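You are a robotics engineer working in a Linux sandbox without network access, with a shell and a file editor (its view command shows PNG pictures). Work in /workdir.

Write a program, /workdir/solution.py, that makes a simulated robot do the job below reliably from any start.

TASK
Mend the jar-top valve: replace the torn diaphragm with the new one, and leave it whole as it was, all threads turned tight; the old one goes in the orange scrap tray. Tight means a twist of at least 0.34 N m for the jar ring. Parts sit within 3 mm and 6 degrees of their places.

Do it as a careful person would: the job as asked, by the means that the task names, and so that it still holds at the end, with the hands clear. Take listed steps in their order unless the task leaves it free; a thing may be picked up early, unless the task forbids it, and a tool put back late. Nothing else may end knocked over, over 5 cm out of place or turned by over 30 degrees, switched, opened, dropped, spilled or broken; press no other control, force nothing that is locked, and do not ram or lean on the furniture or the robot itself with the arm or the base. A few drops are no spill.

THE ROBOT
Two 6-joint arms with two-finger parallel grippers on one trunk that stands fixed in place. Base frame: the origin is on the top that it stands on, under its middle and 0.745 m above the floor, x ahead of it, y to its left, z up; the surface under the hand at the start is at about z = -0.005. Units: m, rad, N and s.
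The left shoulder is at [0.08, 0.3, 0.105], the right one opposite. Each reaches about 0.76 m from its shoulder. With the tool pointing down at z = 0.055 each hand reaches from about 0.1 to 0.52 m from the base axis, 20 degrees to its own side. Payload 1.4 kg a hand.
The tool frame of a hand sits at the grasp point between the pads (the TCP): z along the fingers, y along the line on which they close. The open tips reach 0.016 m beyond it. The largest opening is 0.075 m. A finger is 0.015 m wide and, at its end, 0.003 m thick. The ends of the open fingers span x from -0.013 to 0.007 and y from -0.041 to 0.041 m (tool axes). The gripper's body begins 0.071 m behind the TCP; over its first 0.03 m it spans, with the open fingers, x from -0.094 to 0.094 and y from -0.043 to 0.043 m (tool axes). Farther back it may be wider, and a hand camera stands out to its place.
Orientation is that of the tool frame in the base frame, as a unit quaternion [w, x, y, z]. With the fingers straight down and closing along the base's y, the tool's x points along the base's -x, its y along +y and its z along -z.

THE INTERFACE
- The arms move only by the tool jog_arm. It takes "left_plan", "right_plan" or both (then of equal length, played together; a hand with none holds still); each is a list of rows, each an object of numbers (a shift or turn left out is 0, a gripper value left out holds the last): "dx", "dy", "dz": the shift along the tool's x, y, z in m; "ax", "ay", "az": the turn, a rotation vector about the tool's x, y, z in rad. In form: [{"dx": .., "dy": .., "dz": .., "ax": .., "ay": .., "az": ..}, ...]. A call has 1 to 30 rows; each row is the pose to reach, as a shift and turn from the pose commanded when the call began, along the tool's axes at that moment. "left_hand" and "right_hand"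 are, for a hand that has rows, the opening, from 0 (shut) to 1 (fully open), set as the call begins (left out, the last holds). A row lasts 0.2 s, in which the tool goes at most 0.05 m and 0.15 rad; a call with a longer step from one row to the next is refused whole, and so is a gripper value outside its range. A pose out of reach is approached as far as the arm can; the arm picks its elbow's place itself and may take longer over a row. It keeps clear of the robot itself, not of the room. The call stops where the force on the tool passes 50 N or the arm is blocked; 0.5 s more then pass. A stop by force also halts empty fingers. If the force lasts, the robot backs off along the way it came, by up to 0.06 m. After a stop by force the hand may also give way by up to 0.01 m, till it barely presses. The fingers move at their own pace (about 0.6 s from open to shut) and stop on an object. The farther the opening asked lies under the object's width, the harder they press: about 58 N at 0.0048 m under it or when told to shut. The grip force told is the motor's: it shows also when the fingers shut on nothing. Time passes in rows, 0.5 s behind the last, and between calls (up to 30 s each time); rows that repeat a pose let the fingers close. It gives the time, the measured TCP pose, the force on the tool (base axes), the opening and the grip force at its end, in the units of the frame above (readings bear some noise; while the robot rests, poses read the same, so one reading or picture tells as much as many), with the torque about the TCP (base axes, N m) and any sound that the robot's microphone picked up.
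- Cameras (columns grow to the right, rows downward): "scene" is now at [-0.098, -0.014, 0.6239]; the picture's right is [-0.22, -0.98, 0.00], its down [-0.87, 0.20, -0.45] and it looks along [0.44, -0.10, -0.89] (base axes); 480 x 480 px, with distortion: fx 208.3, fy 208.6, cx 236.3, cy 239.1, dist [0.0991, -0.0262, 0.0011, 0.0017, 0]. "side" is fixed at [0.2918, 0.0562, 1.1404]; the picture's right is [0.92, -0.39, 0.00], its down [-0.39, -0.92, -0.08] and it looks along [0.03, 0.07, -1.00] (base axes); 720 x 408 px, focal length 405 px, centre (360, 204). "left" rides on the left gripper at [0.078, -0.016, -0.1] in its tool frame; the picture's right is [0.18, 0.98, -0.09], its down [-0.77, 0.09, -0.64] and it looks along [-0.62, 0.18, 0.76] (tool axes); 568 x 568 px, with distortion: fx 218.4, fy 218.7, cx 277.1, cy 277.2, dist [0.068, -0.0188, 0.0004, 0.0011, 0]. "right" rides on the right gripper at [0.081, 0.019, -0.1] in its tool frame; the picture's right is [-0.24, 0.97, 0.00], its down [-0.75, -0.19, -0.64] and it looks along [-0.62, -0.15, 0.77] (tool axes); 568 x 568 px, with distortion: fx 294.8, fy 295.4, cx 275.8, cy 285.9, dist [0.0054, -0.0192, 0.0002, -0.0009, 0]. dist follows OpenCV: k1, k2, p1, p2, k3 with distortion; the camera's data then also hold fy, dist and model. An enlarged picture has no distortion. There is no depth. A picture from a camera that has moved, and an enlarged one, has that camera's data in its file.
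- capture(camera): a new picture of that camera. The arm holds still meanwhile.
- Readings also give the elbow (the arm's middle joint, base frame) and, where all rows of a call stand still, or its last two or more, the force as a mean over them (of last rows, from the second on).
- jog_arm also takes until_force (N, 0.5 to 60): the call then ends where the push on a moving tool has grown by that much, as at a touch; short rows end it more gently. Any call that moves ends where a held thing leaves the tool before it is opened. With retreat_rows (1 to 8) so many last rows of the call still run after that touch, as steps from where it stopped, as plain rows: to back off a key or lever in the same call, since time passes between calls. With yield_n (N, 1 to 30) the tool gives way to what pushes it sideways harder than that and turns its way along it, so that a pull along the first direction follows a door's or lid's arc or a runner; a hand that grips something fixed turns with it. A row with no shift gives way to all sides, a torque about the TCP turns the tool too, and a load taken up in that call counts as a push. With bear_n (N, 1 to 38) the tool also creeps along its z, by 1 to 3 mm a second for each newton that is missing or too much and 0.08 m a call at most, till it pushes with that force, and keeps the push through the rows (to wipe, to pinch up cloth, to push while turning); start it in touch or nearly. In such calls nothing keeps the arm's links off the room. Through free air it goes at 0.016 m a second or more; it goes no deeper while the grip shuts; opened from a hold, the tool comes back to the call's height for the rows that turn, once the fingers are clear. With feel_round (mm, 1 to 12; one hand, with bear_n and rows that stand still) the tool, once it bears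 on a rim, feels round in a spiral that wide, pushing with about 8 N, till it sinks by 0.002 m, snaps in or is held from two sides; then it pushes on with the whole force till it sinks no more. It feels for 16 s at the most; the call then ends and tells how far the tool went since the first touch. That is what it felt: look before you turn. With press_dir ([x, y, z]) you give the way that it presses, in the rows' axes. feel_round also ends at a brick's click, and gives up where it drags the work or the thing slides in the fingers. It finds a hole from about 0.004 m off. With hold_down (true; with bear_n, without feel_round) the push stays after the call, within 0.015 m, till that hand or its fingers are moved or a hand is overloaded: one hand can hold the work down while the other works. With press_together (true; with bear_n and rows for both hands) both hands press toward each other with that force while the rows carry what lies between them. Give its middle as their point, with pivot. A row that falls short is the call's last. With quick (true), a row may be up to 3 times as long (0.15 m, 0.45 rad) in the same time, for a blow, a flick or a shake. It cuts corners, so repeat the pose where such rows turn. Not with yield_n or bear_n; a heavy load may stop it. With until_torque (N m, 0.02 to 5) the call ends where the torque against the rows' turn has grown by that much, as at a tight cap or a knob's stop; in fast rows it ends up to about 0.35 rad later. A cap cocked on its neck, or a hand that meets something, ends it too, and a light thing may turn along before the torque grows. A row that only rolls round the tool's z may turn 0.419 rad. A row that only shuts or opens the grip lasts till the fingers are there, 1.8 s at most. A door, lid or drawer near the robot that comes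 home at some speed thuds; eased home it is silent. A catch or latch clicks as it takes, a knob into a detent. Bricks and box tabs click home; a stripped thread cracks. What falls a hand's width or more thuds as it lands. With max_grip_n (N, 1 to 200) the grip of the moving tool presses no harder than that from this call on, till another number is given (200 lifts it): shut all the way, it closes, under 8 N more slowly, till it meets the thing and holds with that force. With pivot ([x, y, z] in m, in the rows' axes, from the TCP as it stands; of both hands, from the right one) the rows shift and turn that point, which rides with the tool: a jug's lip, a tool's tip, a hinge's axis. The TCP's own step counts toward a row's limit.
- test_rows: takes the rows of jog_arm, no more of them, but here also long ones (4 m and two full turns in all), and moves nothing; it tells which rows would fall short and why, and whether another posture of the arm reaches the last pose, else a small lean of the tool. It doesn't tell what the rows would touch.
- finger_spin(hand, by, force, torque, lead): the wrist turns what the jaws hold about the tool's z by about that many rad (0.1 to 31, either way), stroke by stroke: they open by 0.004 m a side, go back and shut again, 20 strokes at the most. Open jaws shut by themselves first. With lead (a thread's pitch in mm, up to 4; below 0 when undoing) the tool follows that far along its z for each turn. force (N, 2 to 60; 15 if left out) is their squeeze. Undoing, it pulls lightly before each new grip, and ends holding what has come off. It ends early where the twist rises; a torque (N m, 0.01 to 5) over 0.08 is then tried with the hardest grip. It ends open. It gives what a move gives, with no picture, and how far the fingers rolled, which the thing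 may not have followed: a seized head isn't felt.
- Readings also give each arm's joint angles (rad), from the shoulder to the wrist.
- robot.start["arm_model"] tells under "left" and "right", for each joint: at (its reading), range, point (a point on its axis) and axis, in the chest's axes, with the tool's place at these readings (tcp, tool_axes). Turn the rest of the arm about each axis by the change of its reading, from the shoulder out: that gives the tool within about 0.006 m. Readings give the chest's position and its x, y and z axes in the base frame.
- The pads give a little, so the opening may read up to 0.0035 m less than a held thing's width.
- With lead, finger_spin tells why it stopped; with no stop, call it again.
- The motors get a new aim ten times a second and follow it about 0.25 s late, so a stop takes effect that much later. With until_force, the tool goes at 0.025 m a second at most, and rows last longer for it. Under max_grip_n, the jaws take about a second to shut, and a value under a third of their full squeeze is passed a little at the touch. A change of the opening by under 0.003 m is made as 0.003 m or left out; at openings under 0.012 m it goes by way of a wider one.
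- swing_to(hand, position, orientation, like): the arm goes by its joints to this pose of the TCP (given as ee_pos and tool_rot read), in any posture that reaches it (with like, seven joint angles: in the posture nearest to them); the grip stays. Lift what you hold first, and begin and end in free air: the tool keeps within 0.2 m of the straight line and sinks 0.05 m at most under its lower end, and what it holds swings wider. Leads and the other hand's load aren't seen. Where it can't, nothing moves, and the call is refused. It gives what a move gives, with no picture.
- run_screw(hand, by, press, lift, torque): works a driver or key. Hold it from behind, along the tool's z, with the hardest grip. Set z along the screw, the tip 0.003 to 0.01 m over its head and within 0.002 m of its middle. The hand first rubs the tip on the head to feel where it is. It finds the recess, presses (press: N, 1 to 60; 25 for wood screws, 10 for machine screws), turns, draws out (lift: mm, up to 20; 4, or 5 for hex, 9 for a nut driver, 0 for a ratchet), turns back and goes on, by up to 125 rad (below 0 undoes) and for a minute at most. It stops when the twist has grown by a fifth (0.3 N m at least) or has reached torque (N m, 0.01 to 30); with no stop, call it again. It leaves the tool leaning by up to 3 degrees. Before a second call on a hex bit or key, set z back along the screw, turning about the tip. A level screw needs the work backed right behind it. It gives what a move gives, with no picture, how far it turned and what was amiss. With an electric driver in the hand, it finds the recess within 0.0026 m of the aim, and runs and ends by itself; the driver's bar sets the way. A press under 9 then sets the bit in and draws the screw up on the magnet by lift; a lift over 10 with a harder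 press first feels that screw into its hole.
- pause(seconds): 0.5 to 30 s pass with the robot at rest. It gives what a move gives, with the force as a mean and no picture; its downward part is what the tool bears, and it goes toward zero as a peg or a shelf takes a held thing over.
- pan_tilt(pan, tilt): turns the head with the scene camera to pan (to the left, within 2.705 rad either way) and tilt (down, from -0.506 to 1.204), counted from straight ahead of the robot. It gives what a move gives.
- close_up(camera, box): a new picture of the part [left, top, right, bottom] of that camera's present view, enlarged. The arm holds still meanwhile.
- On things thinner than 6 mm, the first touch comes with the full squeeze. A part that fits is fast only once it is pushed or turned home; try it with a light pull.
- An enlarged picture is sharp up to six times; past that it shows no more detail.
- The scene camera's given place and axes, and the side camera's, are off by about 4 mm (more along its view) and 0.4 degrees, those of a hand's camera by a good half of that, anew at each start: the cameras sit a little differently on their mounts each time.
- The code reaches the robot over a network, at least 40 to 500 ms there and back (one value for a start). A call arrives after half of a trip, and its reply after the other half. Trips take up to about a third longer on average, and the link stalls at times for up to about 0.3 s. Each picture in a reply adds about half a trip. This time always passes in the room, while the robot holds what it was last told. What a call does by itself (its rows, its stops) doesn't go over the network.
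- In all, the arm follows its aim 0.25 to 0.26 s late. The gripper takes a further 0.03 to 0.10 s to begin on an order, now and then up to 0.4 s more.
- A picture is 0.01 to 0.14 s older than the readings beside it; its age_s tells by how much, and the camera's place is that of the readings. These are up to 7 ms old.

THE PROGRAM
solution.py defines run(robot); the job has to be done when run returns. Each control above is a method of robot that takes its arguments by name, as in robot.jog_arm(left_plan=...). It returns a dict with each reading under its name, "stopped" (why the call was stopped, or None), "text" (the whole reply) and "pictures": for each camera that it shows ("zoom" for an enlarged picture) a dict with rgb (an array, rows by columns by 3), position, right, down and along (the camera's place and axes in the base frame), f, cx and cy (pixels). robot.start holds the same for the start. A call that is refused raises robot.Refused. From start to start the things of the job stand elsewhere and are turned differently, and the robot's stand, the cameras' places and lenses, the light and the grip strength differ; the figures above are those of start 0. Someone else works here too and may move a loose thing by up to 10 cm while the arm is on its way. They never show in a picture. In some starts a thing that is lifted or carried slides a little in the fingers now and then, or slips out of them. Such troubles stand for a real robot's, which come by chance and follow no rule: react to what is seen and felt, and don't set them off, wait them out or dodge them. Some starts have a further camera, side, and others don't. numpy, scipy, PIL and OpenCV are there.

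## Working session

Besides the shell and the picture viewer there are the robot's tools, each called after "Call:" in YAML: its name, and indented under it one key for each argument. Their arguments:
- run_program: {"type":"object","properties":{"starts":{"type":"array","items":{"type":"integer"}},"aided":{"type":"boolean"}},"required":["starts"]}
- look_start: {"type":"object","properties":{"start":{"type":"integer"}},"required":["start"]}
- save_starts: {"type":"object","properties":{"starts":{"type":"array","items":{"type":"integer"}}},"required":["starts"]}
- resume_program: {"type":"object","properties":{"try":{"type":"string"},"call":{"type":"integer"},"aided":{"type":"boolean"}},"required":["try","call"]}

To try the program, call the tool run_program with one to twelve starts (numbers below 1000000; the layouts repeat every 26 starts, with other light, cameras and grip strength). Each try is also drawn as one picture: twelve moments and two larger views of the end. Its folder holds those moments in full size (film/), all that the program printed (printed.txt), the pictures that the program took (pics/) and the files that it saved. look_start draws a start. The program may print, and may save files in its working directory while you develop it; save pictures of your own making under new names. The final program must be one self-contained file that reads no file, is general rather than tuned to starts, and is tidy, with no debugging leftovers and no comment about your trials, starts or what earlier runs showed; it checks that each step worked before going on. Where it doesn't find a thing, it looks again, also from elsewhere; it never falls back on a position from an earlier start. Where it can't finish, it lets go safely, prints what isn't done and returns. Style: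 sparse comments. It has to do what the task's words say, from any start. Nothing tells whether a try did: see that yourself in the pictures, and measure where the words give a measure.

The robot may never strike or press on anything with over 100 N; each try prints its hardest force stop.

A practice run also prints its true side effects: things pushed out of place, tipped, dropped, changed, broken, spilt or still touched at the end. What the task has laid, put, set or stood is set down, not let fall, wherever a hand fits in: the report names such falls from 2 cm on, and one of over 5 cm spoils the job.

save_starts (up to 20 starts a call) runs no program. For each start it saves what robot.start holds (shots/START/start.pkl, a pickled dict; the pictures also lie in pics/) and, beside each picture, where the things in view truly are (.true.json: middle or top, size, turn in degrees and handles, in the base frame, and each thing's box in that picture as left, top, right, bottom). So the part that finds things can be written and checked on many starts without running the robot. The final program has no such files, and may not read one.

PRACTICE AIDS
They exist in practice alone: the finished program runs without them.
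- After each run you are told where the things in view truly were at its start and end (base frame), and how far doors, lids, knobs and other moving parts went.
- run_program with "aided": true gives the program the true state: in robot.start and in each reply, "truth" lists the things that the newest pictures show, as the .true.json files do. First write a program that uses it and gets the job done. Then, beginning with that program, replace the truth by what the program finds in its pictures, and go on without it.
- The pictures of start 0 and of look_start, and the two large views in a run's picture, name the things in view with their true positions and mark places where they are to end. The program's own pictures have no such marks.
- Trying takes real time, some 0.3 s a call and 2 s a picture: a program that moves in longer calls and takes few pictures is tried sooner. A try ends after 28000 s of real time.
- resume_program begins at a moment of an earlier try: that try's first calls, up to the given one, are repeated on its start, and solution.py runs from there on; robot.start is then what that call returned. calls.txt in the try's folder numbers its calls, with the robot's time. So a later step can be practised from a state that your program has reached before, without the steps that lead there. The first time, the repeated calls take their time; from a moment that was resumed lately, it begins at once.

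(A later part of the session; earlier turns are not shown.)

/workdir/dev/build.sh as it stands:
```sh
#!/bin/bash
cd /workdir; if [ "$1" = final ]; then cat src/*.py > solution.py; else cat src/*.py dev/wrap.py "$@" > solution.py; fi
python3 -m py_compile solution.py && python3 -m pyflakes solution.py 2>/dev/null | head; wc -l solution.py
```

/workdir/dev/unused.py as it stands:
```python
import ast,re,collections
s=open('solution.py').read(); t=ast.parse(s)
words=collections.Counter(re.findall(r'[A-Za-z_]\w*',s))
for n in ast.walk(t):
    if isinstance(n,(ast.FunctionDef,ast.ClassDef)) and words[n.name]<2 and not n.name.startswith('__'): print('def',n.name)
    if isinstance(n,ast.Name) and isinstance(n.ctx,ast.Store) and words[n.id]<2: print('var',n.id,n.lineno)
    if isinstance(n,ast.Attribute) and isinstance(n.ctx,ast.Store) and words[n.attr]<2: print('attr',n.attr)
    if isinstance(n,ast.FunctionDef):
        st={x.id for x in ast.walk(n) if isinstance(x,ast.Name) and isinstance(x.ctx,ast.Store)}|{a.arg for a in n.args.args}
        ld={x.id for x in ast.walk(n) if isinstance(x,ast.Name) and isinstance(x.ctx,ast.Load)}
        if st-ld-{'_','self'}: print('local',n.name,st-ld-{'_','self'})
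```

Call:
run_program:
  starts: [40,41,42,44,46,47,49,51]
  aided: true

```text
start 40: the program ran to its end; ended at 811 s after 479 calls; force stops 0; side effects: none; picture: runs/043_start40/film.png
truly, at the start (base frame, m): new diaphragm middle [0.283, -0.348, 0.007], turned -148.0 degrees; valve bonnet middle [0.302, 0.137, 0.08], turned -85.0 degrees; jar ring middle [0.302, 0.137, 0.057], turned -85.0 degrees; orange scrap tray top [0.346, -0.161, -0.002], turned -81.0 degrees; scrap tray middle [0.346, -0.161, 0.008], turned -81.0 degrees; leaflet middle [0.495, 0.27, 0.12], turned -76.0 degrees
truly, at the end (base frame, m): new diaphragm middle [0.302, 0.138, 0.056], turned -28.0 degrees; valve bonnet middle [0.302, 0.137, 0.08], turned -85.0 degrees; jar ring middle [0.302, 0.137, 0.057], turned -82.0 degrees; torn diaphragm middle [0.345, -0.162, 0.01], turned -85.0 degrees; orange scrap tray top [0.346, -0.161, -0.002], turned -81.0 degrees; scrap tray middle [0.346, -0.161, 0.008], turned -81.0 degrees; leaflet middle [0.495, 0.27, 0.12], turned -76.0 degrees

start 41: the program ran to its end; ended at 685 s after 445 calls; force stops 0; side effects: none; picture: runs/043_start41/film.png
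truly, at the start (base frame, m): new diaphragm middle [0.122, 0.024, 0.003], turned -70.0 degrees; valve bonnet middle [0.225, 0.186, 0.073], turned -80.0 degrees; jar ring middle [0.225, 0.186, 0.053], turned 150.0 degrees; orange scrap tray top [0.294, -0.131, -0.004], turned -85.0 degrees; leaflet middle [0.499, 0.285, 0.135], turned -68.0 degrees; scrap tray middle [0.294, -0.131, 0.007], turned -85.0 degrees
truly, at the end (base frame, m): new diaphragm middle [0.226, 0.186, 0.05], turned -53.0 degrees; valve bonnet middle [0.225, 0.186, 0.073], turned -80.0 degrees; jar ring middle [0.225, 0.186, 0.051], turned -127.0 degrees; torn diaphragm middle [0.293, -0.132, 0.007], turned -140.0 degrees; orange scrap tray top [0.294, -0.132, -0.004], turned -85.0 degrees; leaflet middle [0.499, 0.285, 0.135], turned -68.0 degrees; scrap tray middle [0.294, -0.132, 0.007], turned -85.0 degrees

start 42: the program ran to its end; ended at 599 s after 411 calls; force stops 0; side effects: none; picture: runs/043_start42/film.png
truly, at the start (base frame, m): new diaphragm middle [0.152, 0.178, 0.006], turned 0.0 degrees; valve bonnet middle [0.287, 0.086, 0.077], turned -89.0 degrees; jar ring middle [0.287, 0.086, 0.054], turned -89.0 degrees; orange scrap tray top [0.314, -0.205, -0.002], turned -93.0 degrees; leaflet middle [0.509, 0.182, 0.124], turned -92.0 degrees; scrap tray middle [0.314, -0.205, 0.009], turned -93.0 degrees
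truly, at the end (base frame, m): new diaphragm middle [0.287, 0.086, 0.053], turned -46.0 degrees; valve bonnet middle [0.287, 0.087, 0.077], turned -90.0 degrees; jar ring middle [0.287, 0.086, 0.054], turned -91.0 degrees; torn diaphragm middle [0.31, -0.206, 0.01], turned -134.0 degrees; orange scrap tray top [0.314, -0.205, -0.002], turned -93.0 degrees; scrap tray middle [0.314, -0.205, 0.009], turned -93.0 degrees; leaflet middle [0.509, 0.182, 0.124], turned -92.0 degrees

start 44: the program ran to its end; ended at 605 s after 425 calls; force stops 0; side effects: none; picture: runs/043_start44/film.png
truly, at the start (base frame, m): new diaphragm middle [0.298, 0.216, 0.011], turned 91.0 degrees; valve bonnet middle [0.281, 0.008, 0.085], turned -77.0 degrees; jar ring middle [0.281, 0.008, 0.062], turned -77.0 degrees; orange scrap tray top [0.37, -0.273, 0.002], turned -62.0 degrees; scrap tray middle [0.37, -0.273, 0.013], turned -62.0 degrees; leaflet middle [0.538, 0.187, 0.131], turned -74.0 degrees
truly, at the end (base frame, m): new diaphragm middle [0.28, 0.008, 0.06], turned 16.0 degrees; valve bonnet middle [0.28, 0.008, 0.085], turned -77.0 degrees; jar ring middle [0.281, 0.008, 0.062], turned -43.0 degrees; torn diaphragm middle [0.368, -0.274, 0.015], turned -122.0 degrees; orange scrap tray top [0.37, -0.273, 0.002], turned -62.0 degrees; scrap tray middle [0.37, -0.273, 0.013], turned -62.0 degrees; leaflet middle [0.538, 0.187, 0.131], turned -74.0 degrees

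start 46: the program ran to its end; ended at 716 s after 428 calls; force stops 0; side effects: none; picture: runs/043_start46/film.png
truly, at the start (base frame, m): new diaphragm middle [0.192, -0.139, 0.003], turned 70.0 degrees; valve bonnet middle [0.299, 0.295, 0.07], turned -89.0 degrees; jar ring middle [0.299, 0.295, 0.049], turned -24.0 degrees; orange scrap tray top [0.36, 0.089, -0.005], turned -88.0 degrees; scrap tray middle [0.36, 0.089, 0.005], turned -88.0 degrees; leaflet middle [0.635, 0.373, 0.123], turned -81.0 degrees
truly, at the end (base frame, m): new diaphragm middle [0.299, 0.295, 0.048], turned 70.0 degrees; valve bonnet middle [0.299, 0.295, 0.07], turned -89.0 degrees; jar ring middle [0.299, 0.295, 0.049], turned -63.0 degrees; torn diaphragm middle [0.361, 0.088, 0.006], turned -119.0 degrees; orange scrap tray top [0.36, 0.09, -0.005], turned -88.0 degrees; scrap tray middle [0.36, 0.09, 0.005], turned -88.0 degrees; leaflet middle [0.635, 0.373, 0.123], turned -81.0 degrees

start 47: the program ran to its end; ended at 665 s after 460 calls; force stops 0; side effects: none; picture: runs/043_start47/film.png
truly, at the start (base frame, m): new diaphragm middle [0.129, 0.001, 0.005], turned 57.0 degrees; valve bonnet middle [0.337, 0.046, 0.081], turned -94.0 degrees; jar ring middle [0.337, 0.046, 0.057], turned -94.0 degrees; orange scrap tray top [0.223, -0.165, -0.004], turned -106.0 degrees; scrap tray middle [0.223, -0.165, 0.007], turned -106.0 degrees; leaflet middle [0.552, -0.033, 0.124], turned -109.0 degrees
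truly, at the end (base frame, m): new diaphragm middle [0.337, 0.046, 0.056], turned 57.0 degrees; valve bonnet middle [0.337, 0.046, 0.081], turned -94.0 degrees; jar ring middle [0.337, 0.046, 0.057], turned -139.0 degrees; torn diaphragm middle [0.223, -0.165, 0.009], turned -154.0 degrees; orange scrap tray top [0.223, -0.165, -0.004], turned -106.0 degrees; scrap tray middle [0.223, -0.165, 0.007], turned -106.0 degrees

start 49: the program ran to its end; ended at 622 s after 443 calls; force stops 0; side effects: none; picture: runs/043_start49/film.png
truly, at the start (base frame, m): new diaphragm middle [0.192, 0.084, 0.003], turned 59.0 degrees; valve bonnet middle [0.275, 0.281, 0.069], turned -79.0 degrees; jar ring middle [0.275, 0.281, 0.048], turned -79.0 degrees; orange scrap tray top [0.342, -0.034, -0.005], turned -81.0 degrees; leaflet middle [0.553, 0.323, 0.121], turned -91.0 degrees; scrap tray middle [0.342, -0.034, 0.006], turned -81.0 degrees
truly, at the end (base frame, m): new diaphragm middle [0.274, 0.28, 0.047], turned 104.0 degrees; valve bonnet middle [0.275, 0.281, 0.069], turned -79.0 degrees; jar ring middle [0.275, 0.281, 0.048], turned -83.0 degrees; torn diaphragm middle [0.344, -0.039, 0.006], turned -123.0 degrees; orange scrap tray top [0.342, -0.034, -0.005], turned -81.0 degrees; leaflet middle [0.553, 0.323, 0.121], turned -91.0 degrees; scrap tray middle [0.342, -0.034, 0.006], turned -81.0 degrees

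start 51: the program ran to its end; ended at 746 s after 451 calls; force stops 0; side effects: none; picture: runs/043_start51/film.png
truly, at the start (base frame, m): new diaphragm middle [0.433, 0.137, 0.009], turned -74.0 degrees; valve bonnet middle [0.347, 0.129, 0.081], turned -105.0 degrees; jar ring middle [0.347, 0.129, 0.058], turned -105.0 degrees; orange scrap tray top [0.293, -0.169, 0.001], turned -117.0 degrees; scrap tray middle [0.293, -0.169, 0.012], turned -117.0 degrees; leaflet middle [0.545, 0.002, 0.13], turned -107.0 degrees
truly, at the end (base frame, m): new diaphragm middle [0.347, 0.129, 0.057], turned -15.0 degrees; valve bonnet middle [0.347, 0.129, 0.081], turned -104.0 degrees; jar ring middle [0.347, 0.129, 0.058], turned -148.0 degrees; torn diaphragm middle [0.293, -0.17, 0.013], turned -27.0 degrees; orange scrap tray top [0.293, -0.169, 0.001], turned -117.0 degrees; scrap tray middle [0.293, -0.169, 0.012], turned -117.0 degrees
```

```bash
cd /workdir && dev/build.sh final && wc -l solution.py && python3 dev/unused.py; awk 'length>120' solution.py | head; grep -E "TWIST|TROUBLE|PRINT" runs/043_*/out.txt | head -60
```

```text
1877 solution.py
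1877 solution.py
local outline {'eye'}
runs/043_start40/out.txt:[102] TWIST 91.67324722093173
runs/043_start41/out.txt:[91] TWIST 34.37746770784939
runs/043_start42/out.txt:[107] TWIST -68.75493541569878
runs/043_start44/out.txt:[104] TWIST 91.67324722093173
runs/043_start46/out.txt:[95] TWIST 148.96902673401405
runs/043_start47/out.txt:[104] TWIST -108.8619810748564
runs/043_start47/out.txt:[326] TROUBLE in pick the jar ring is not where it was
runs/043_start49/out.txt:[100] TWIST -108.8619810748564
runs/043_start49/out.txt:[204] TROUBLE in pick the spring is not where it was
runs/043_start51/out.txt:[105] TWIST 34.37746770784939
```

```bash
cd /workdir && sed -n 1,520p solution.py
```

```text
"""Replace the diaphragm of a jar-top valve.

The valve is taken apart (ring, bonnet, spring, torn diaphragm) and built up again round the
new diaphragm. The arms' readings are too coarse for that, so each grasp and each insertion is
steered by fitting the known outlines of the parts and of the valve's plate to hand pictures.
"""
from dataclasses import dataclass, replace
from itertools import product

import cv2
import numpy as np
from scipy import ndimage
from scipy.optimize import least_squares
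from scipy.spatial import ConvexHull
from scipy.spatial.transform import Rotation

MM = 0.001
UP = np.array([0.0, 0.0, 1.0])
DOWN = np.diag([-1.0, 1.0, -1.0])


class Trouble(Exception):
    """A step did not work."""


# ---------------------------------------------------------------- poses

def rexp(v):
    return cv2.Rodrigues(np.asarray(v, float))[0]


def rlog(R):
    return Rotation.from_matrix(R).as_rotvec()


def rz(angle):
    return rexp([0.0, 0.0, angle])


def unit(v):
    return v / np.maximum(np.linalg.norm(v, axis=-1, keepdims=True), 1e-12)


def norm(v):
    return np.linalg.norm(v, axis=-1)


def wrap(angle):
    return (angle + np.pi) % (2 * np.pi) - np.pi


def pose(R=np.eye(3), p=(0, 0, 0)):
    T = np.eye(4)
    T[:3, :3], T[:3, 3] = R, p
    return T


def inv(T):
    return pose(T[:3, :3].T, -T[:3, :3].T @ T[:3, 3])


def apply(T, X):
    return np.asarray(X) @ T[:3, :3].T + T[:3, 3]


def moved(T, shift=(0, 0, 0), turn=(0, 0, 0)):
    """T shifted and turned about its own origin, both along the outer frame's axes."""
    return pose(rexp(turn) @ T[:3, :3], T[:3, 3] + shift)


def gap(A, B):
    """The shift and the turn that take A to B."""
    return B[:3, 3] - A[:3, 3], rlog(B[:3, :3] @ A[:3, :3].T)


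def between(A, B, step, turn):
    """Poses from after A up to B, no farther apart than step and turn."""
    shift, swivel = gap(A, B)
    count = int(max(norm(shift) / step, norm(swivel) / turn)) + 1
    return [moved(A, shift * i / count, swivel * i / count) for i in range(1, count + 1)]


def about(point, turn):
    """The motion that turns about an axis through point."""
    R = rexp(turn)
    return pose(R, point - R @ point)


def swing(a, b):
    """The least turn that takes the direction a to b."""
    axis = np.cross(a, b)
    return unit(axis) * np.arctan2(norm(axis), a @ b)


def lean(T):
    return np.arccos(np.clip(T[2, 2], -1, 1))


def tilted(R, tilt):
    """R, turned by the least that makes its z lean by tilt."""
    axis = unit(np.cross(UP, R[:, 2] + 1e-6 * R[:, 0]))
    return rexp(axis * (tilt - lean(R))) @ R


# ---------------------------------------------------------------- pictures

# Tints, as weights on the logarithms of red, green and blue.
WARM, RED, YELLOW, CRIMSON = np.float32([[1, 0, -1], [1, -1, 0], [0, 1, -1], [1, -2, 1]])


class View:
    """A picture with its lens, the pose T of its camera and the mask of what the robot hides in it."""

    def __init__(self, picture):
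        self.rgb = np.asarray(picture["rgb"], np.float32)
        self.height, self.width = self.rgb.shape[:2]
        u, _, vt = np.linalg.svd(np.array([picture[k] for k in ("right", "down", "along")]).T)
        self.T = pose(u @ vt, picture["position"])
        self.f = np.array([picture["f"], picture.get("fy", picture["f"])], float)
        self.c = np.array([picture["cx"], picture["cy"]], float) - 0.5
        self.dist = np.array(picture.get("dist", np.zeros(5)), float)
        self.hidden = np.zeros(self.rgb.shape[:2], bool)

    @property
    def eye(self):
        return self.T[:3, 3]

    def depth(self, X):
        return (np.asarray(X) - self.eye) @ self.T[:3, 2]

    def project(self, X):
        C = (np.asarray(X) - self.eye) @ self.T[:3, :3]
        x, y = np.moveaxis(C[..., :2] / np.maximum(C[..., 2:], 0.005), -1, 0)
        k1, k2, p1, p2, k3 = self.dist
        r2 = np.minimum(x * x + y * y, 3.0)
        k = 1 + r2 * (k1 + r2 * (k2 + r2 * k3))
        xy = np.stack([x * k + 2 * p1 * x * y + p2 * (r2 + 2 * x * x),
                       y * k + 2 * p2 * x * y + p1 * (r2 + 2 * y * y)], -1)
        return np.clip(xy * self.f + self.c, -1e4, 1e4)

    def rays(self, uv):
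        xy = ((np.asarray(uv, float) - self.c) / self.f).reshape(-1, 1, 2)
        xy = cv2.undistortPoints(xy, np.eye(3), self.dist)[:, 0]
        rays = unit(np.c_[xy, np.ones(len(xy))]) @ self.T[:3, :3].T
        return rays.reshape(np.shape(uv)[:-1] + (3,))

    def at_height(self, uv, z):
        rays = self.rays(uv)
        return self.eye + rays * ((z - self.eye[2]) / np.minimum(rays[..., 2:], -0.02))

    def tint(self, weights):
        return np.log(cv2.GaussianBlur(self.rgb, (0, 0), 0.8) + 12) @ weights

    def inside(self, uv, margin=2):
        return ((uv >= margin) & (uv <= np.array([self.width, self.height]) - 1 - margin)).all(-1)

    def overlooks(self, point):
        return unit(self.eye - point)[2] > 0.45

    def shows(self, uv):
        return self.inside(uv, 4) & (sample(self.hidden, uv) < 0.5)

    def fill(self, hulls, grow=0):
        """The mask of the convex hulls of these sets of points."""
        mask = np.zeros((self.height, self.width), np.uint8)
        for X in hulls:
            X = X[self.depth(X) > 0.01]
            if len(X) > 2:
                cv2.fillConvexPoly(mask, cv2.convexHull(np.round(self.project(X)).astype(np.int32)), 1)
        return cv2.dilate(mask, disc(grow)) > 0


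def disc(radius):
    return cv2.getStructuringElement(cv2.MORPH_ELLIPSE, (2 * int(radius) + 1,) * 2)


def sample(image, uv):
    flat = np.asarray(uv, np.float32).reshape(-1, 2)
    grid = np.resize(flat, (len(flat) // 1024 + 1, 1024, 2))
    out = cv2.remap(np.asarray(image, np.float32), grid, None, cv2.INTER_LINEAR, borderMode=cv2.BORDER_REPLICATE)
    return out.reshape((-1,) + image.shape[2:])[:len(flat)].reshape(np.shape(uv)[:-1] + image.shape[2:])


def edge_strength(view, uv, normal, reach, blur):
    """How strongly the picture shows an edge across each normal, for offsets within +-reach."""
    image = cv2.GaussianBlur(view.rgb, (0, 0), blur)
    steps = np.arange(-reach - 1, reach + 2)
    along = normal[:, ::-1] * [1, -1]
    spots = (uv[:, None, None] + steps[:, None, None] * normal[:, None, None]
             + np.array([-2.0, 0.0, 2.0])[:, None] * along[:, None, None])
    colour = sample(image, spots)
    across = norm((colour[:, 2:] - colour[:, :-2]).mean(2))
    askew = norm(colour[:, 1:-1, 2] - colour[:, 1:-1, 0]) / 2
    return across, (across - 1.5 * askew) / np.sqrt(colour[:, 1:-1].mean((2, 3)) + 20)


def edge_peaks(view, uv, normal, reach, count=5):
    """Offsets and weights of the strongest edges on each normal."""
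    across, strength = edge_strength(view, uv, normal, reach + 1, 0.9)
    a, b, c = across[:, :-2], across[:, 1:-1], across[:, 2:]
    strength = np.where((b >= a) & (b > c), np.maximum(strength[:, 1:-1] - 0.15, 0), 0)
    offset = np.arange(-reach, reach + 1) + np.clip((a - c) / (2 * np.minimum(a - 2 * b + c, -1e-6)), -1, 1)
    best = np.argsort(-strength, 1)[:, :count]
    strength = np.take_along_axis(strength, best, 1)
    return np.take_along_axis(offset, best, 1), strength / (strength + 0.4)


def on_screen(view, X, tangent):
    uv = view.project(X)
    return uv, unit(view.project(X + 1e-4 * tangent) - uv)[..., ::-1] * [1, -1]


def fit_edges(view, outline, x, spread, reaches):
    """Refine x until outline(x) = (points, tangents, visible) lies on the picture's edges.

    x keeps near zero by about spread. Gives x and the share of the outline that was found.
    """
    x, spread = np.array(x, float), np.asarray(spread, float)
    found = 0.0
    for reach in reaches:
        X, tangent, seen = outline(x, True)
        uv, normal = on_screen(view, X, tangent)
        seen = seen & view.shows(uv)
        if seen.sum() < 20:
            return x, 0.0
        uv, normal = uv[seen], normal[seen]
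        offset, weight = edge_peaks(view, uv, normal, reach)
        J = np.stack([((view.project(outline(x + d, False)[0][seen]) - uv) * normal).sum(1) * 100
                      for d in np.diag(spread) / 100], 1)
        step = np.zeros(len(x))
        for width in np.geomspace(reach / 2, max(reach / 6, 0.7), 8):
            miss = offset - (J @ step)[:, None]
            w = weight * np.exp(-0.5 * (miss / width) ** 2)
            share = w.max(1)
            aim = (w ** 3 * offset).sum(1) / ((w ** 3).sum(1) + 1e-30)
            A = J.T * (share * 0.15 / width ** 2)
            step = np.linalg.solve(A @ J + np.eye(len(x)), A @ aim - x / spread)
        x += step * spread
        found = share.sum() / (len(share) + 10)
    return x, found


# ---------------------------------------------------------------- shapes (mm, at nominal size)

class Lathe:
    """A turned solid: its closed profile and its visible rims, both as (radius, height)."""

    def __init__(self, profile, rims=None, frame=np.eye(4)):
        self.profile, self.frame = np.array(profile, float), frame
        self.rims = [(r, z) for r, z in profile if r] if rims is None else rims
        self.radius, self.top = self.profile.max(0)
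        self.low = self.profile[:, 1].min() - 2
        solid = np.zeros((int(4 * (self.top - self.low)) + 8, int(4 * self.radius) + 8), np.uint8)
        cv2.fillPoly(solid, [np.round(4 * (self.profile - [0, self.low])).astype(np.int32)], 1)
        self.solid = cv2.erode(solid, disc(2)) > 0

    def outline(self, eye):
        eye = apply(inv(self.frame), eye)
        points, tangents = [], []
        for r, z in self.rims:
            X = circle(r, z, int(20 + 2 * round(r)))
            points.append(X)
            tangents.append(np.cross(UP, X) / r)
        for (r0, z0), (r1, z1) in zip(self.profile, self.profile[1:]):
            if z1 - z0 > 4 and r0 == r1 > 0:
                z = np.linspace(z0 + 1, z1 - 1, int(np.clip(round(z1 - z0) // 2, 3, 8)))
                for side in (-1, 1):
                    a = np.arctan2(eye[1], eye[0]) + side * np.arccos(min(1, r0 / (norm(eye[:2]) + 1e-9)))
                    points.append([r0 * np.cos(a), r0 * np.sin(a), 0] + z[:, None] * UP)
                    tangents.append(np.tile(UP, (len(z), 1)))
        return apply(self.frame, np.vstack(points)), np.vstack(tangents) @ self.frame[:3, :3].T

    def holds(self, X):
        X = apply(inv(self.frame), X)
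        row = np.clip(np.round(4 * (X[..., 2] - self.low)), 0, self.solid.shape[0] - 1)
        column = np.minimum(np.round(4 * np.hypot(X[..., 0], X[..., 1])), self.solid.shape[1] - 1)
        return self.solid[row.astype(int), column.astype(int)]

    def hulls(self):
        return [apply(self.frame, np.vstack([circle(r0, z0), circle(r1, z1)]))
                for (r0, z0), (r1, z1) in zip(self.profile, self.profile[1:]) if z1 > z0]


class Coil:
    """A right-handed coil spring with a flat half turn at each end."""

    def __init__(self, mean_radius, wire, top, turns):
        self.top, self.radius, self.wire = top, mean_radius + wire, wire
        t = np.linspace(0, turns, 139)
        z = np.interp(t, [0.5, turns - 0.5], [wire, top - wire])
        self.line = np.c_[mean_radius * np.cos(2 * np.pi * t), mean_radius * np.sin(2 * np.pi * t), z]

    def outline(self, eye):
        return self.line, unit(np.gradient(self.line, axis=0))

    def holds(self, X):
        return np.zeros(X.shape[:-1], bool)

    def hulls(self):
        return [np.vstack([circle(self.radius, 0), circle(self.radius, self.top)])]


class Fixture:
    """The valve's body and pipes on their plate; the origin is on the bench, under the valve's axis."""

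    top, radius, thickness = 61.5, 100.0, 7.15

    def __init__(self):
        self.corners = rectangle(-101.0, 100.3, -45.0, 45.2, self.thickness)
        label = rectangle(-61.15, 60.45, -42.15, -29.7, self.thickness)
        lines = [np.linspace(a, b, int(norm(b - a) / pitch) + 4)[1:-1]
                 for loop, pitch in ((self.corners, 3), (label, 5)) for a, b in zip(loop, np.roll(loop, -1, 0))]
        self.lines = np.vstack(lines), np.vstack([unit(np.gradient(X, axis=0)) for X in lines])
        pipe = [(0, 20), (12.9, 20), (12.9, 41.2), (18, 41.2), (17.9, 58), (12.9, 58), (12.9, 70.8),
                (14.5, 70.8), (14.5, 82.8), (12.9, 82.8), (12.9, 90.8), (0, 90.8)]
        self.solids = [Lathe(pipe, [pipe[7], pipe[8], pipe[10]], pose(rexp([0, way, 0]), [-0.35, 0.1, 27.75]))
                       for way in (-np.pi / 2, np.pi / 2)]
        self.solids.append(Lathe([(0, 7), (25, 7), (25.5, self.top), (23.5, self.top), (23.5, 53), (18, 53),
                                  (18, 45), (0, 45)], []))

    def outline(self, eye):
        return [np.vstack(rows) for rows in zip(self.lines, *(s.outline(eye) for s in self.solids[:2]))]

    def holds(self, X):
        return np.any([s.holds(X) for s in self.solids], 0)

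    def hulls(self):
        plate = np.vstack([self.corners, self.corners * [1, 1, 0]])
        return [plate] + [np.vstack(s.hulls()) for s in self.solids]


def rectangle(x0, x1, y0, y1, z):
    return np.array([[x0, y0, z], [x1, y0, z], [x1, y1, z], [x0, y1, z]], float)


def circle(r, z, count=24):
    a = np.linspace(0, 2 * np.pi, count, endpoint=False)
    return np.c_[r * np.cos(a), r * np.sin(a), np.full(count, z)]


class Thing:
    """A shape at the pose T; scale is metres per nominal millimetre."""

    def __init__(self, shape, T, scale):
        self.shape, self.T, self.scale = shape, T, scale

    def at(self, T):
        return Thing(self.shape, T, self.scale)

    def world(self, X):
        return apply(self.T, np.asarray(X) * self.scale)

    def local(self, X):
        return apply(inv(self.T), X) / self.scale

    def point(self, height):
        return self.world(height * UP)

    @property
    def middle(self):
        return self.point(self.shape.top / 2)

    @property
    def size(self):
        """The radius of a ball round the middle that holds it."""
        return np.hypot(self.shape.radius, self.shape.top / 2) * self.scale

    def nudged(self, x):
        """Shifted by x[:3], then tilted by x[3:5] and spun by x[5] about its own middle and axes."""
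        R = self.T[:3, :3] @ rexp([x[3], x[4], 0]) @ rz(x[5])
        return self.at(pose(R, self.middle + x[:3] - R[:, 2] * self.shape.top / 2 * self.scale))

    def flipped(self):
        return self.nudged([0, 0, 0, np.pi, 0, 0])

    def hulls(self):
        return [self.world(X) for X in self.shape.hulls()]

    def heights(self):
        return np.vstack(self.hulls())[:, 2]

    def hides(self, X, eye):
        X, eye = self.local(X), self.local(eye)
        way = np.r_[0.7:8:0.7, 8:130:2.0]
        return self.shape.holds(X[:, None] + unit(eye - X)[:, None] * way[:, None]).any(1)

    def outline(self, eye, others=None):
        """Points and tangents of the edges; with others (things in the way), also which are visible."""
        X, tangent = self.shape.outline(self.local(eye))
        X = self.world(X)
        seen = None if others is None else ~np.any([t.hides(X, eye) for t in (self, *others)], 0)
        return X, tangent @ self.T[:3, :3].T, seen


@dataclass(eq=False)
class Part:
    """A part of the valve and how it is handled; lengths are nominal millimetres, tilts degrees."""

    name: str
    shape: object
    seat: float          # the height of its underside when it is in its place,
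    gate: float          # where it meets what guides it,
    clear: float         # and where it is free of all below it
    grips: tuple         # (up to which tilt, height, width, newtons)
    rests: tuple         # the tilts at which it can lie
    frees: tuple         # the tilts at which it may be let go
    enough: float = 0.2  # the least fit that counts as seeing it
    noise: float = 0.04  # by how much equally good fits differ
    play: float = 0.5    # how closely it is lined up
    thread: float = 0    # how far it is screwed down from where it comes to rest
    tints: tuple = ()    # (tint, least, most)

    @property
    def rest(self):
        return self.seat + self.thread

    def grip(self, thing):
        return next(grip for most, *grip in self.grips if np.degrees(lean(thing.T)) <= most)

    @property
    def force(self):
        return min(grip[-1] for grip in self.grips)


FIXTURE = Fixture()
RING = Part("jar ring",
            Lathe([(26, 0), (29, 0), (29, 17.3), (26.4, 20.3), (18.65, 20.3), (18.65, 15.8), (26, 15.8)]),
            seat=49.5, gate=63, clear=111, grips=((180, 13.5, 58.3, 55),), rests=(0, 90, 180),
            frees=(0, 20, 40, 90, 98, 180), thread=6.5)
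BONNET = Part("bonnet",
              Lathe([(0, 0), (22.2, 0), (22.2, 9), (17.65, 9), (17.65, 20), (15.1, 25.1), (12.1, 25.1), (12.4, 32),
                     (12.4, 46.35), (12.1, 52.4), (10, 54.5), (0, 54.5)]),
              seat=56.2, gate=62, clear=77, grips=((60, 36, 24.3, 35), (115, 44, 24.3, 35), (180, 4.5, 44.4, 35)),
              rests=(0, 103, 180), frees=(0, 12, 24, 103, 135))
SPRING = Part("spring", Coil(8.45, 0.8, 20, 6),
              seat=56.2, gate=71, clear=71, grips=((180, 12, 18.3, 15),), rests=(0, 90), frees=(0, 12, 22, 90),
              enough=0.33, noise=0.13, play=1.0)
TORN = Part("torn diaphragm",
            Lathe([(0, 0), (12.2, 0), (12.2, 6), (22, 6), (22, 8.3), (6.55, 8.3), (6.55, 21.6), (5.1, 23.1),
                   (0, 23.1)]),
            seat=47.7, gate=56, clear=62, grips=((115, 17.5, 13, 25), (152, 7, 44, 5), (180, -2, 24.4, 20)),
            rests=(0, 36, 140, 180), frees=(0, 18, 36, 60, 140), tints=((WARM, 0.1, 0.8), (RED, -0.1, 0.45)))
NEW = replace(TORN, name="new diaphragm", tints=((RED, 0.45, np.inf), (CRIMSON, 0.25, np.inf)))


# ---------------------------------------------------------------- finding a shape near a guess

def line_field(view, wire=None):
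    """Per pixel, the doubled direction across the edge there, or across a bright wire of that radius."""
    if wire is None:
        image = np.sqrt(cv2.GaussianBlur(view.rgb, (0, 0), 1.0) + 20)
        gx, gy = cv2.Sobel(image, -1, 1, 0), cv2.Sobel(image, -1, 0, 1)
        field = np.dstack([(gx * gx - gy * gy).sum(2), 2 * (gx * gy).sum(2)])
        return field / (norm(field)[..., None] + 1.5)
    blur = max(0.8 * wire, 0.8)
    image = cv2.GaussianBlur(np.log(view.rgb[..., :2].mean(2) + 20), (0, 0), blur) * np.float32(blur ** 2 / 4)
    field = np.dstack([cv2.Sobel(image, -1, 0, 2) - cv2.Sobel(image, -1, 2, 0), -2 * cv2.Sobel(image, -1, 1, 1)])
    return field / (norm(field)[..., None] + 0.06)


def agreement(field, uv, normal):
    seen, (a, b) = sample(field, uv), np.moveaxis(normal, -1, 0)
    return seen[..., 0] * (a * a - b * b) + seen[..., 1] * 2 * a * b


def envelope_match(edges, uv, wire):
    """For each set of points on a wire: how well edges run round the whole of it, and none farther out."""
    outward = np.float32(circle(1, 0, 40)[:, :2])
    rim = np.take_along_axis(uv, (outward @ np.float32(uv).swapaxes(1, 2)).argmax(2)[..., None], 1)
    bands = agreement(edges, rim + outward * wire * np.reshape([0.85, 1.5, 1.9, 2.5, 3.5], (-1, 1, 1, 1)), outward)
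    return bands[0].mean(1) - np.maximum(bands[1:], 0).mean((0, 2))


def search(view, thing, spread, others, steps):
    """Anneal a cloud of nudges of thing, in steps of so many mm, to where its lines match the picture best."""
    X, tangent, seen = thing.outline(view.eye, others)
    keep = np.flatnonzero(seen)[::seen.sum() // 140 + 1]
    if len(keep) < 15:
        return np.zeros(6), 0.0
    R, coil = thing.T[:3, :3], isinstance(thing.shape, Coil)
    X, tangent = (X[keep] - thing.middle) @ R, tangent[keep] @ R
    shown = np.float32(~view.hidden)
    shown[[0, -1]] = shown[:, [0, -1]] = 0
    pixels = view.f[0] * thing.scale / view.depth(thing.middle)
    sharp = line_field(view) * shown[..., None]
    wires = line_field(view, thing.shape.wire * pixels) * shown[..., None] if coil else None
    levers = np.array([1, 1, 1, thing.size, thing.size, thing.size / (10 if coil else 1)])
    rng = np.random.default_rng(0)
    x = np.vstack([np.zeros(6), rng.normal(size=(2000, 6)) * spread])
    for step in steps:
        turns = R @ (Rotation.from_rotvec(x[:, 3:] * [1, 1, 0]) * Rotation.from_rotvec(x[:, 3:] * UP)).as_matrix()
        points = X @ turns.swapaxes(1, 2) + (thing.middle + x[:, :3])[:, None]
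        uv, normal = on_screen(view, points, tangent @ turns.swapaxes(1, 2))
        edges = cv2.GaussianBlur(sharp, (0, 0), max(0.6 * step * pixels, 0.12 * pixels, 0.5))
        match = agreement(wires if coil else edges, uv, normal).mean(1)
        if coil:
            # Seen end on, all turns would score on one ring.
            match += envelope_match(edges, uv, thing.shape.wire * pixels)
            match *= np.minimum(0.65 + norm(np.cross(turns[:, :, 2], unit(thing.middle - view.eye))), 1)
        match /= sample(shown, uv).mean(1) + 0.3
        order = np.argsort(-match / (1 + 0.015 * ((x / spread) ** 2).sum(1)))[:int(8 + 30 * min(step, 1))]
        best, score = x[order], match[order[0]]
        stride = np.minimum(spread / 2, step * MM / levers)
        x = np.vstack([best, rng.choice(best, 500) + rng.normal(size=(500, 6)) * stride * rng.random((500, 1))])
    return best[0], score


def quality(fit):
    return fit[1]


def likeliest(fits, margin=0.04):
    """The first fit, unless another one is better by the margin."""
    best = max(fits, key=quality)
    return best if quality(best) > quality(fits[0]) + margin else fits[0]


def locate(view, thing, sideways, upward, tilt, others=(), spin=1e-4, roughly=False):
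    """The thing where the picture shows it, within about these spreads of its pose, and how well it fits."""
    spread = np.array([sideways, sideways, upward, tilt, tilt, spin])
```

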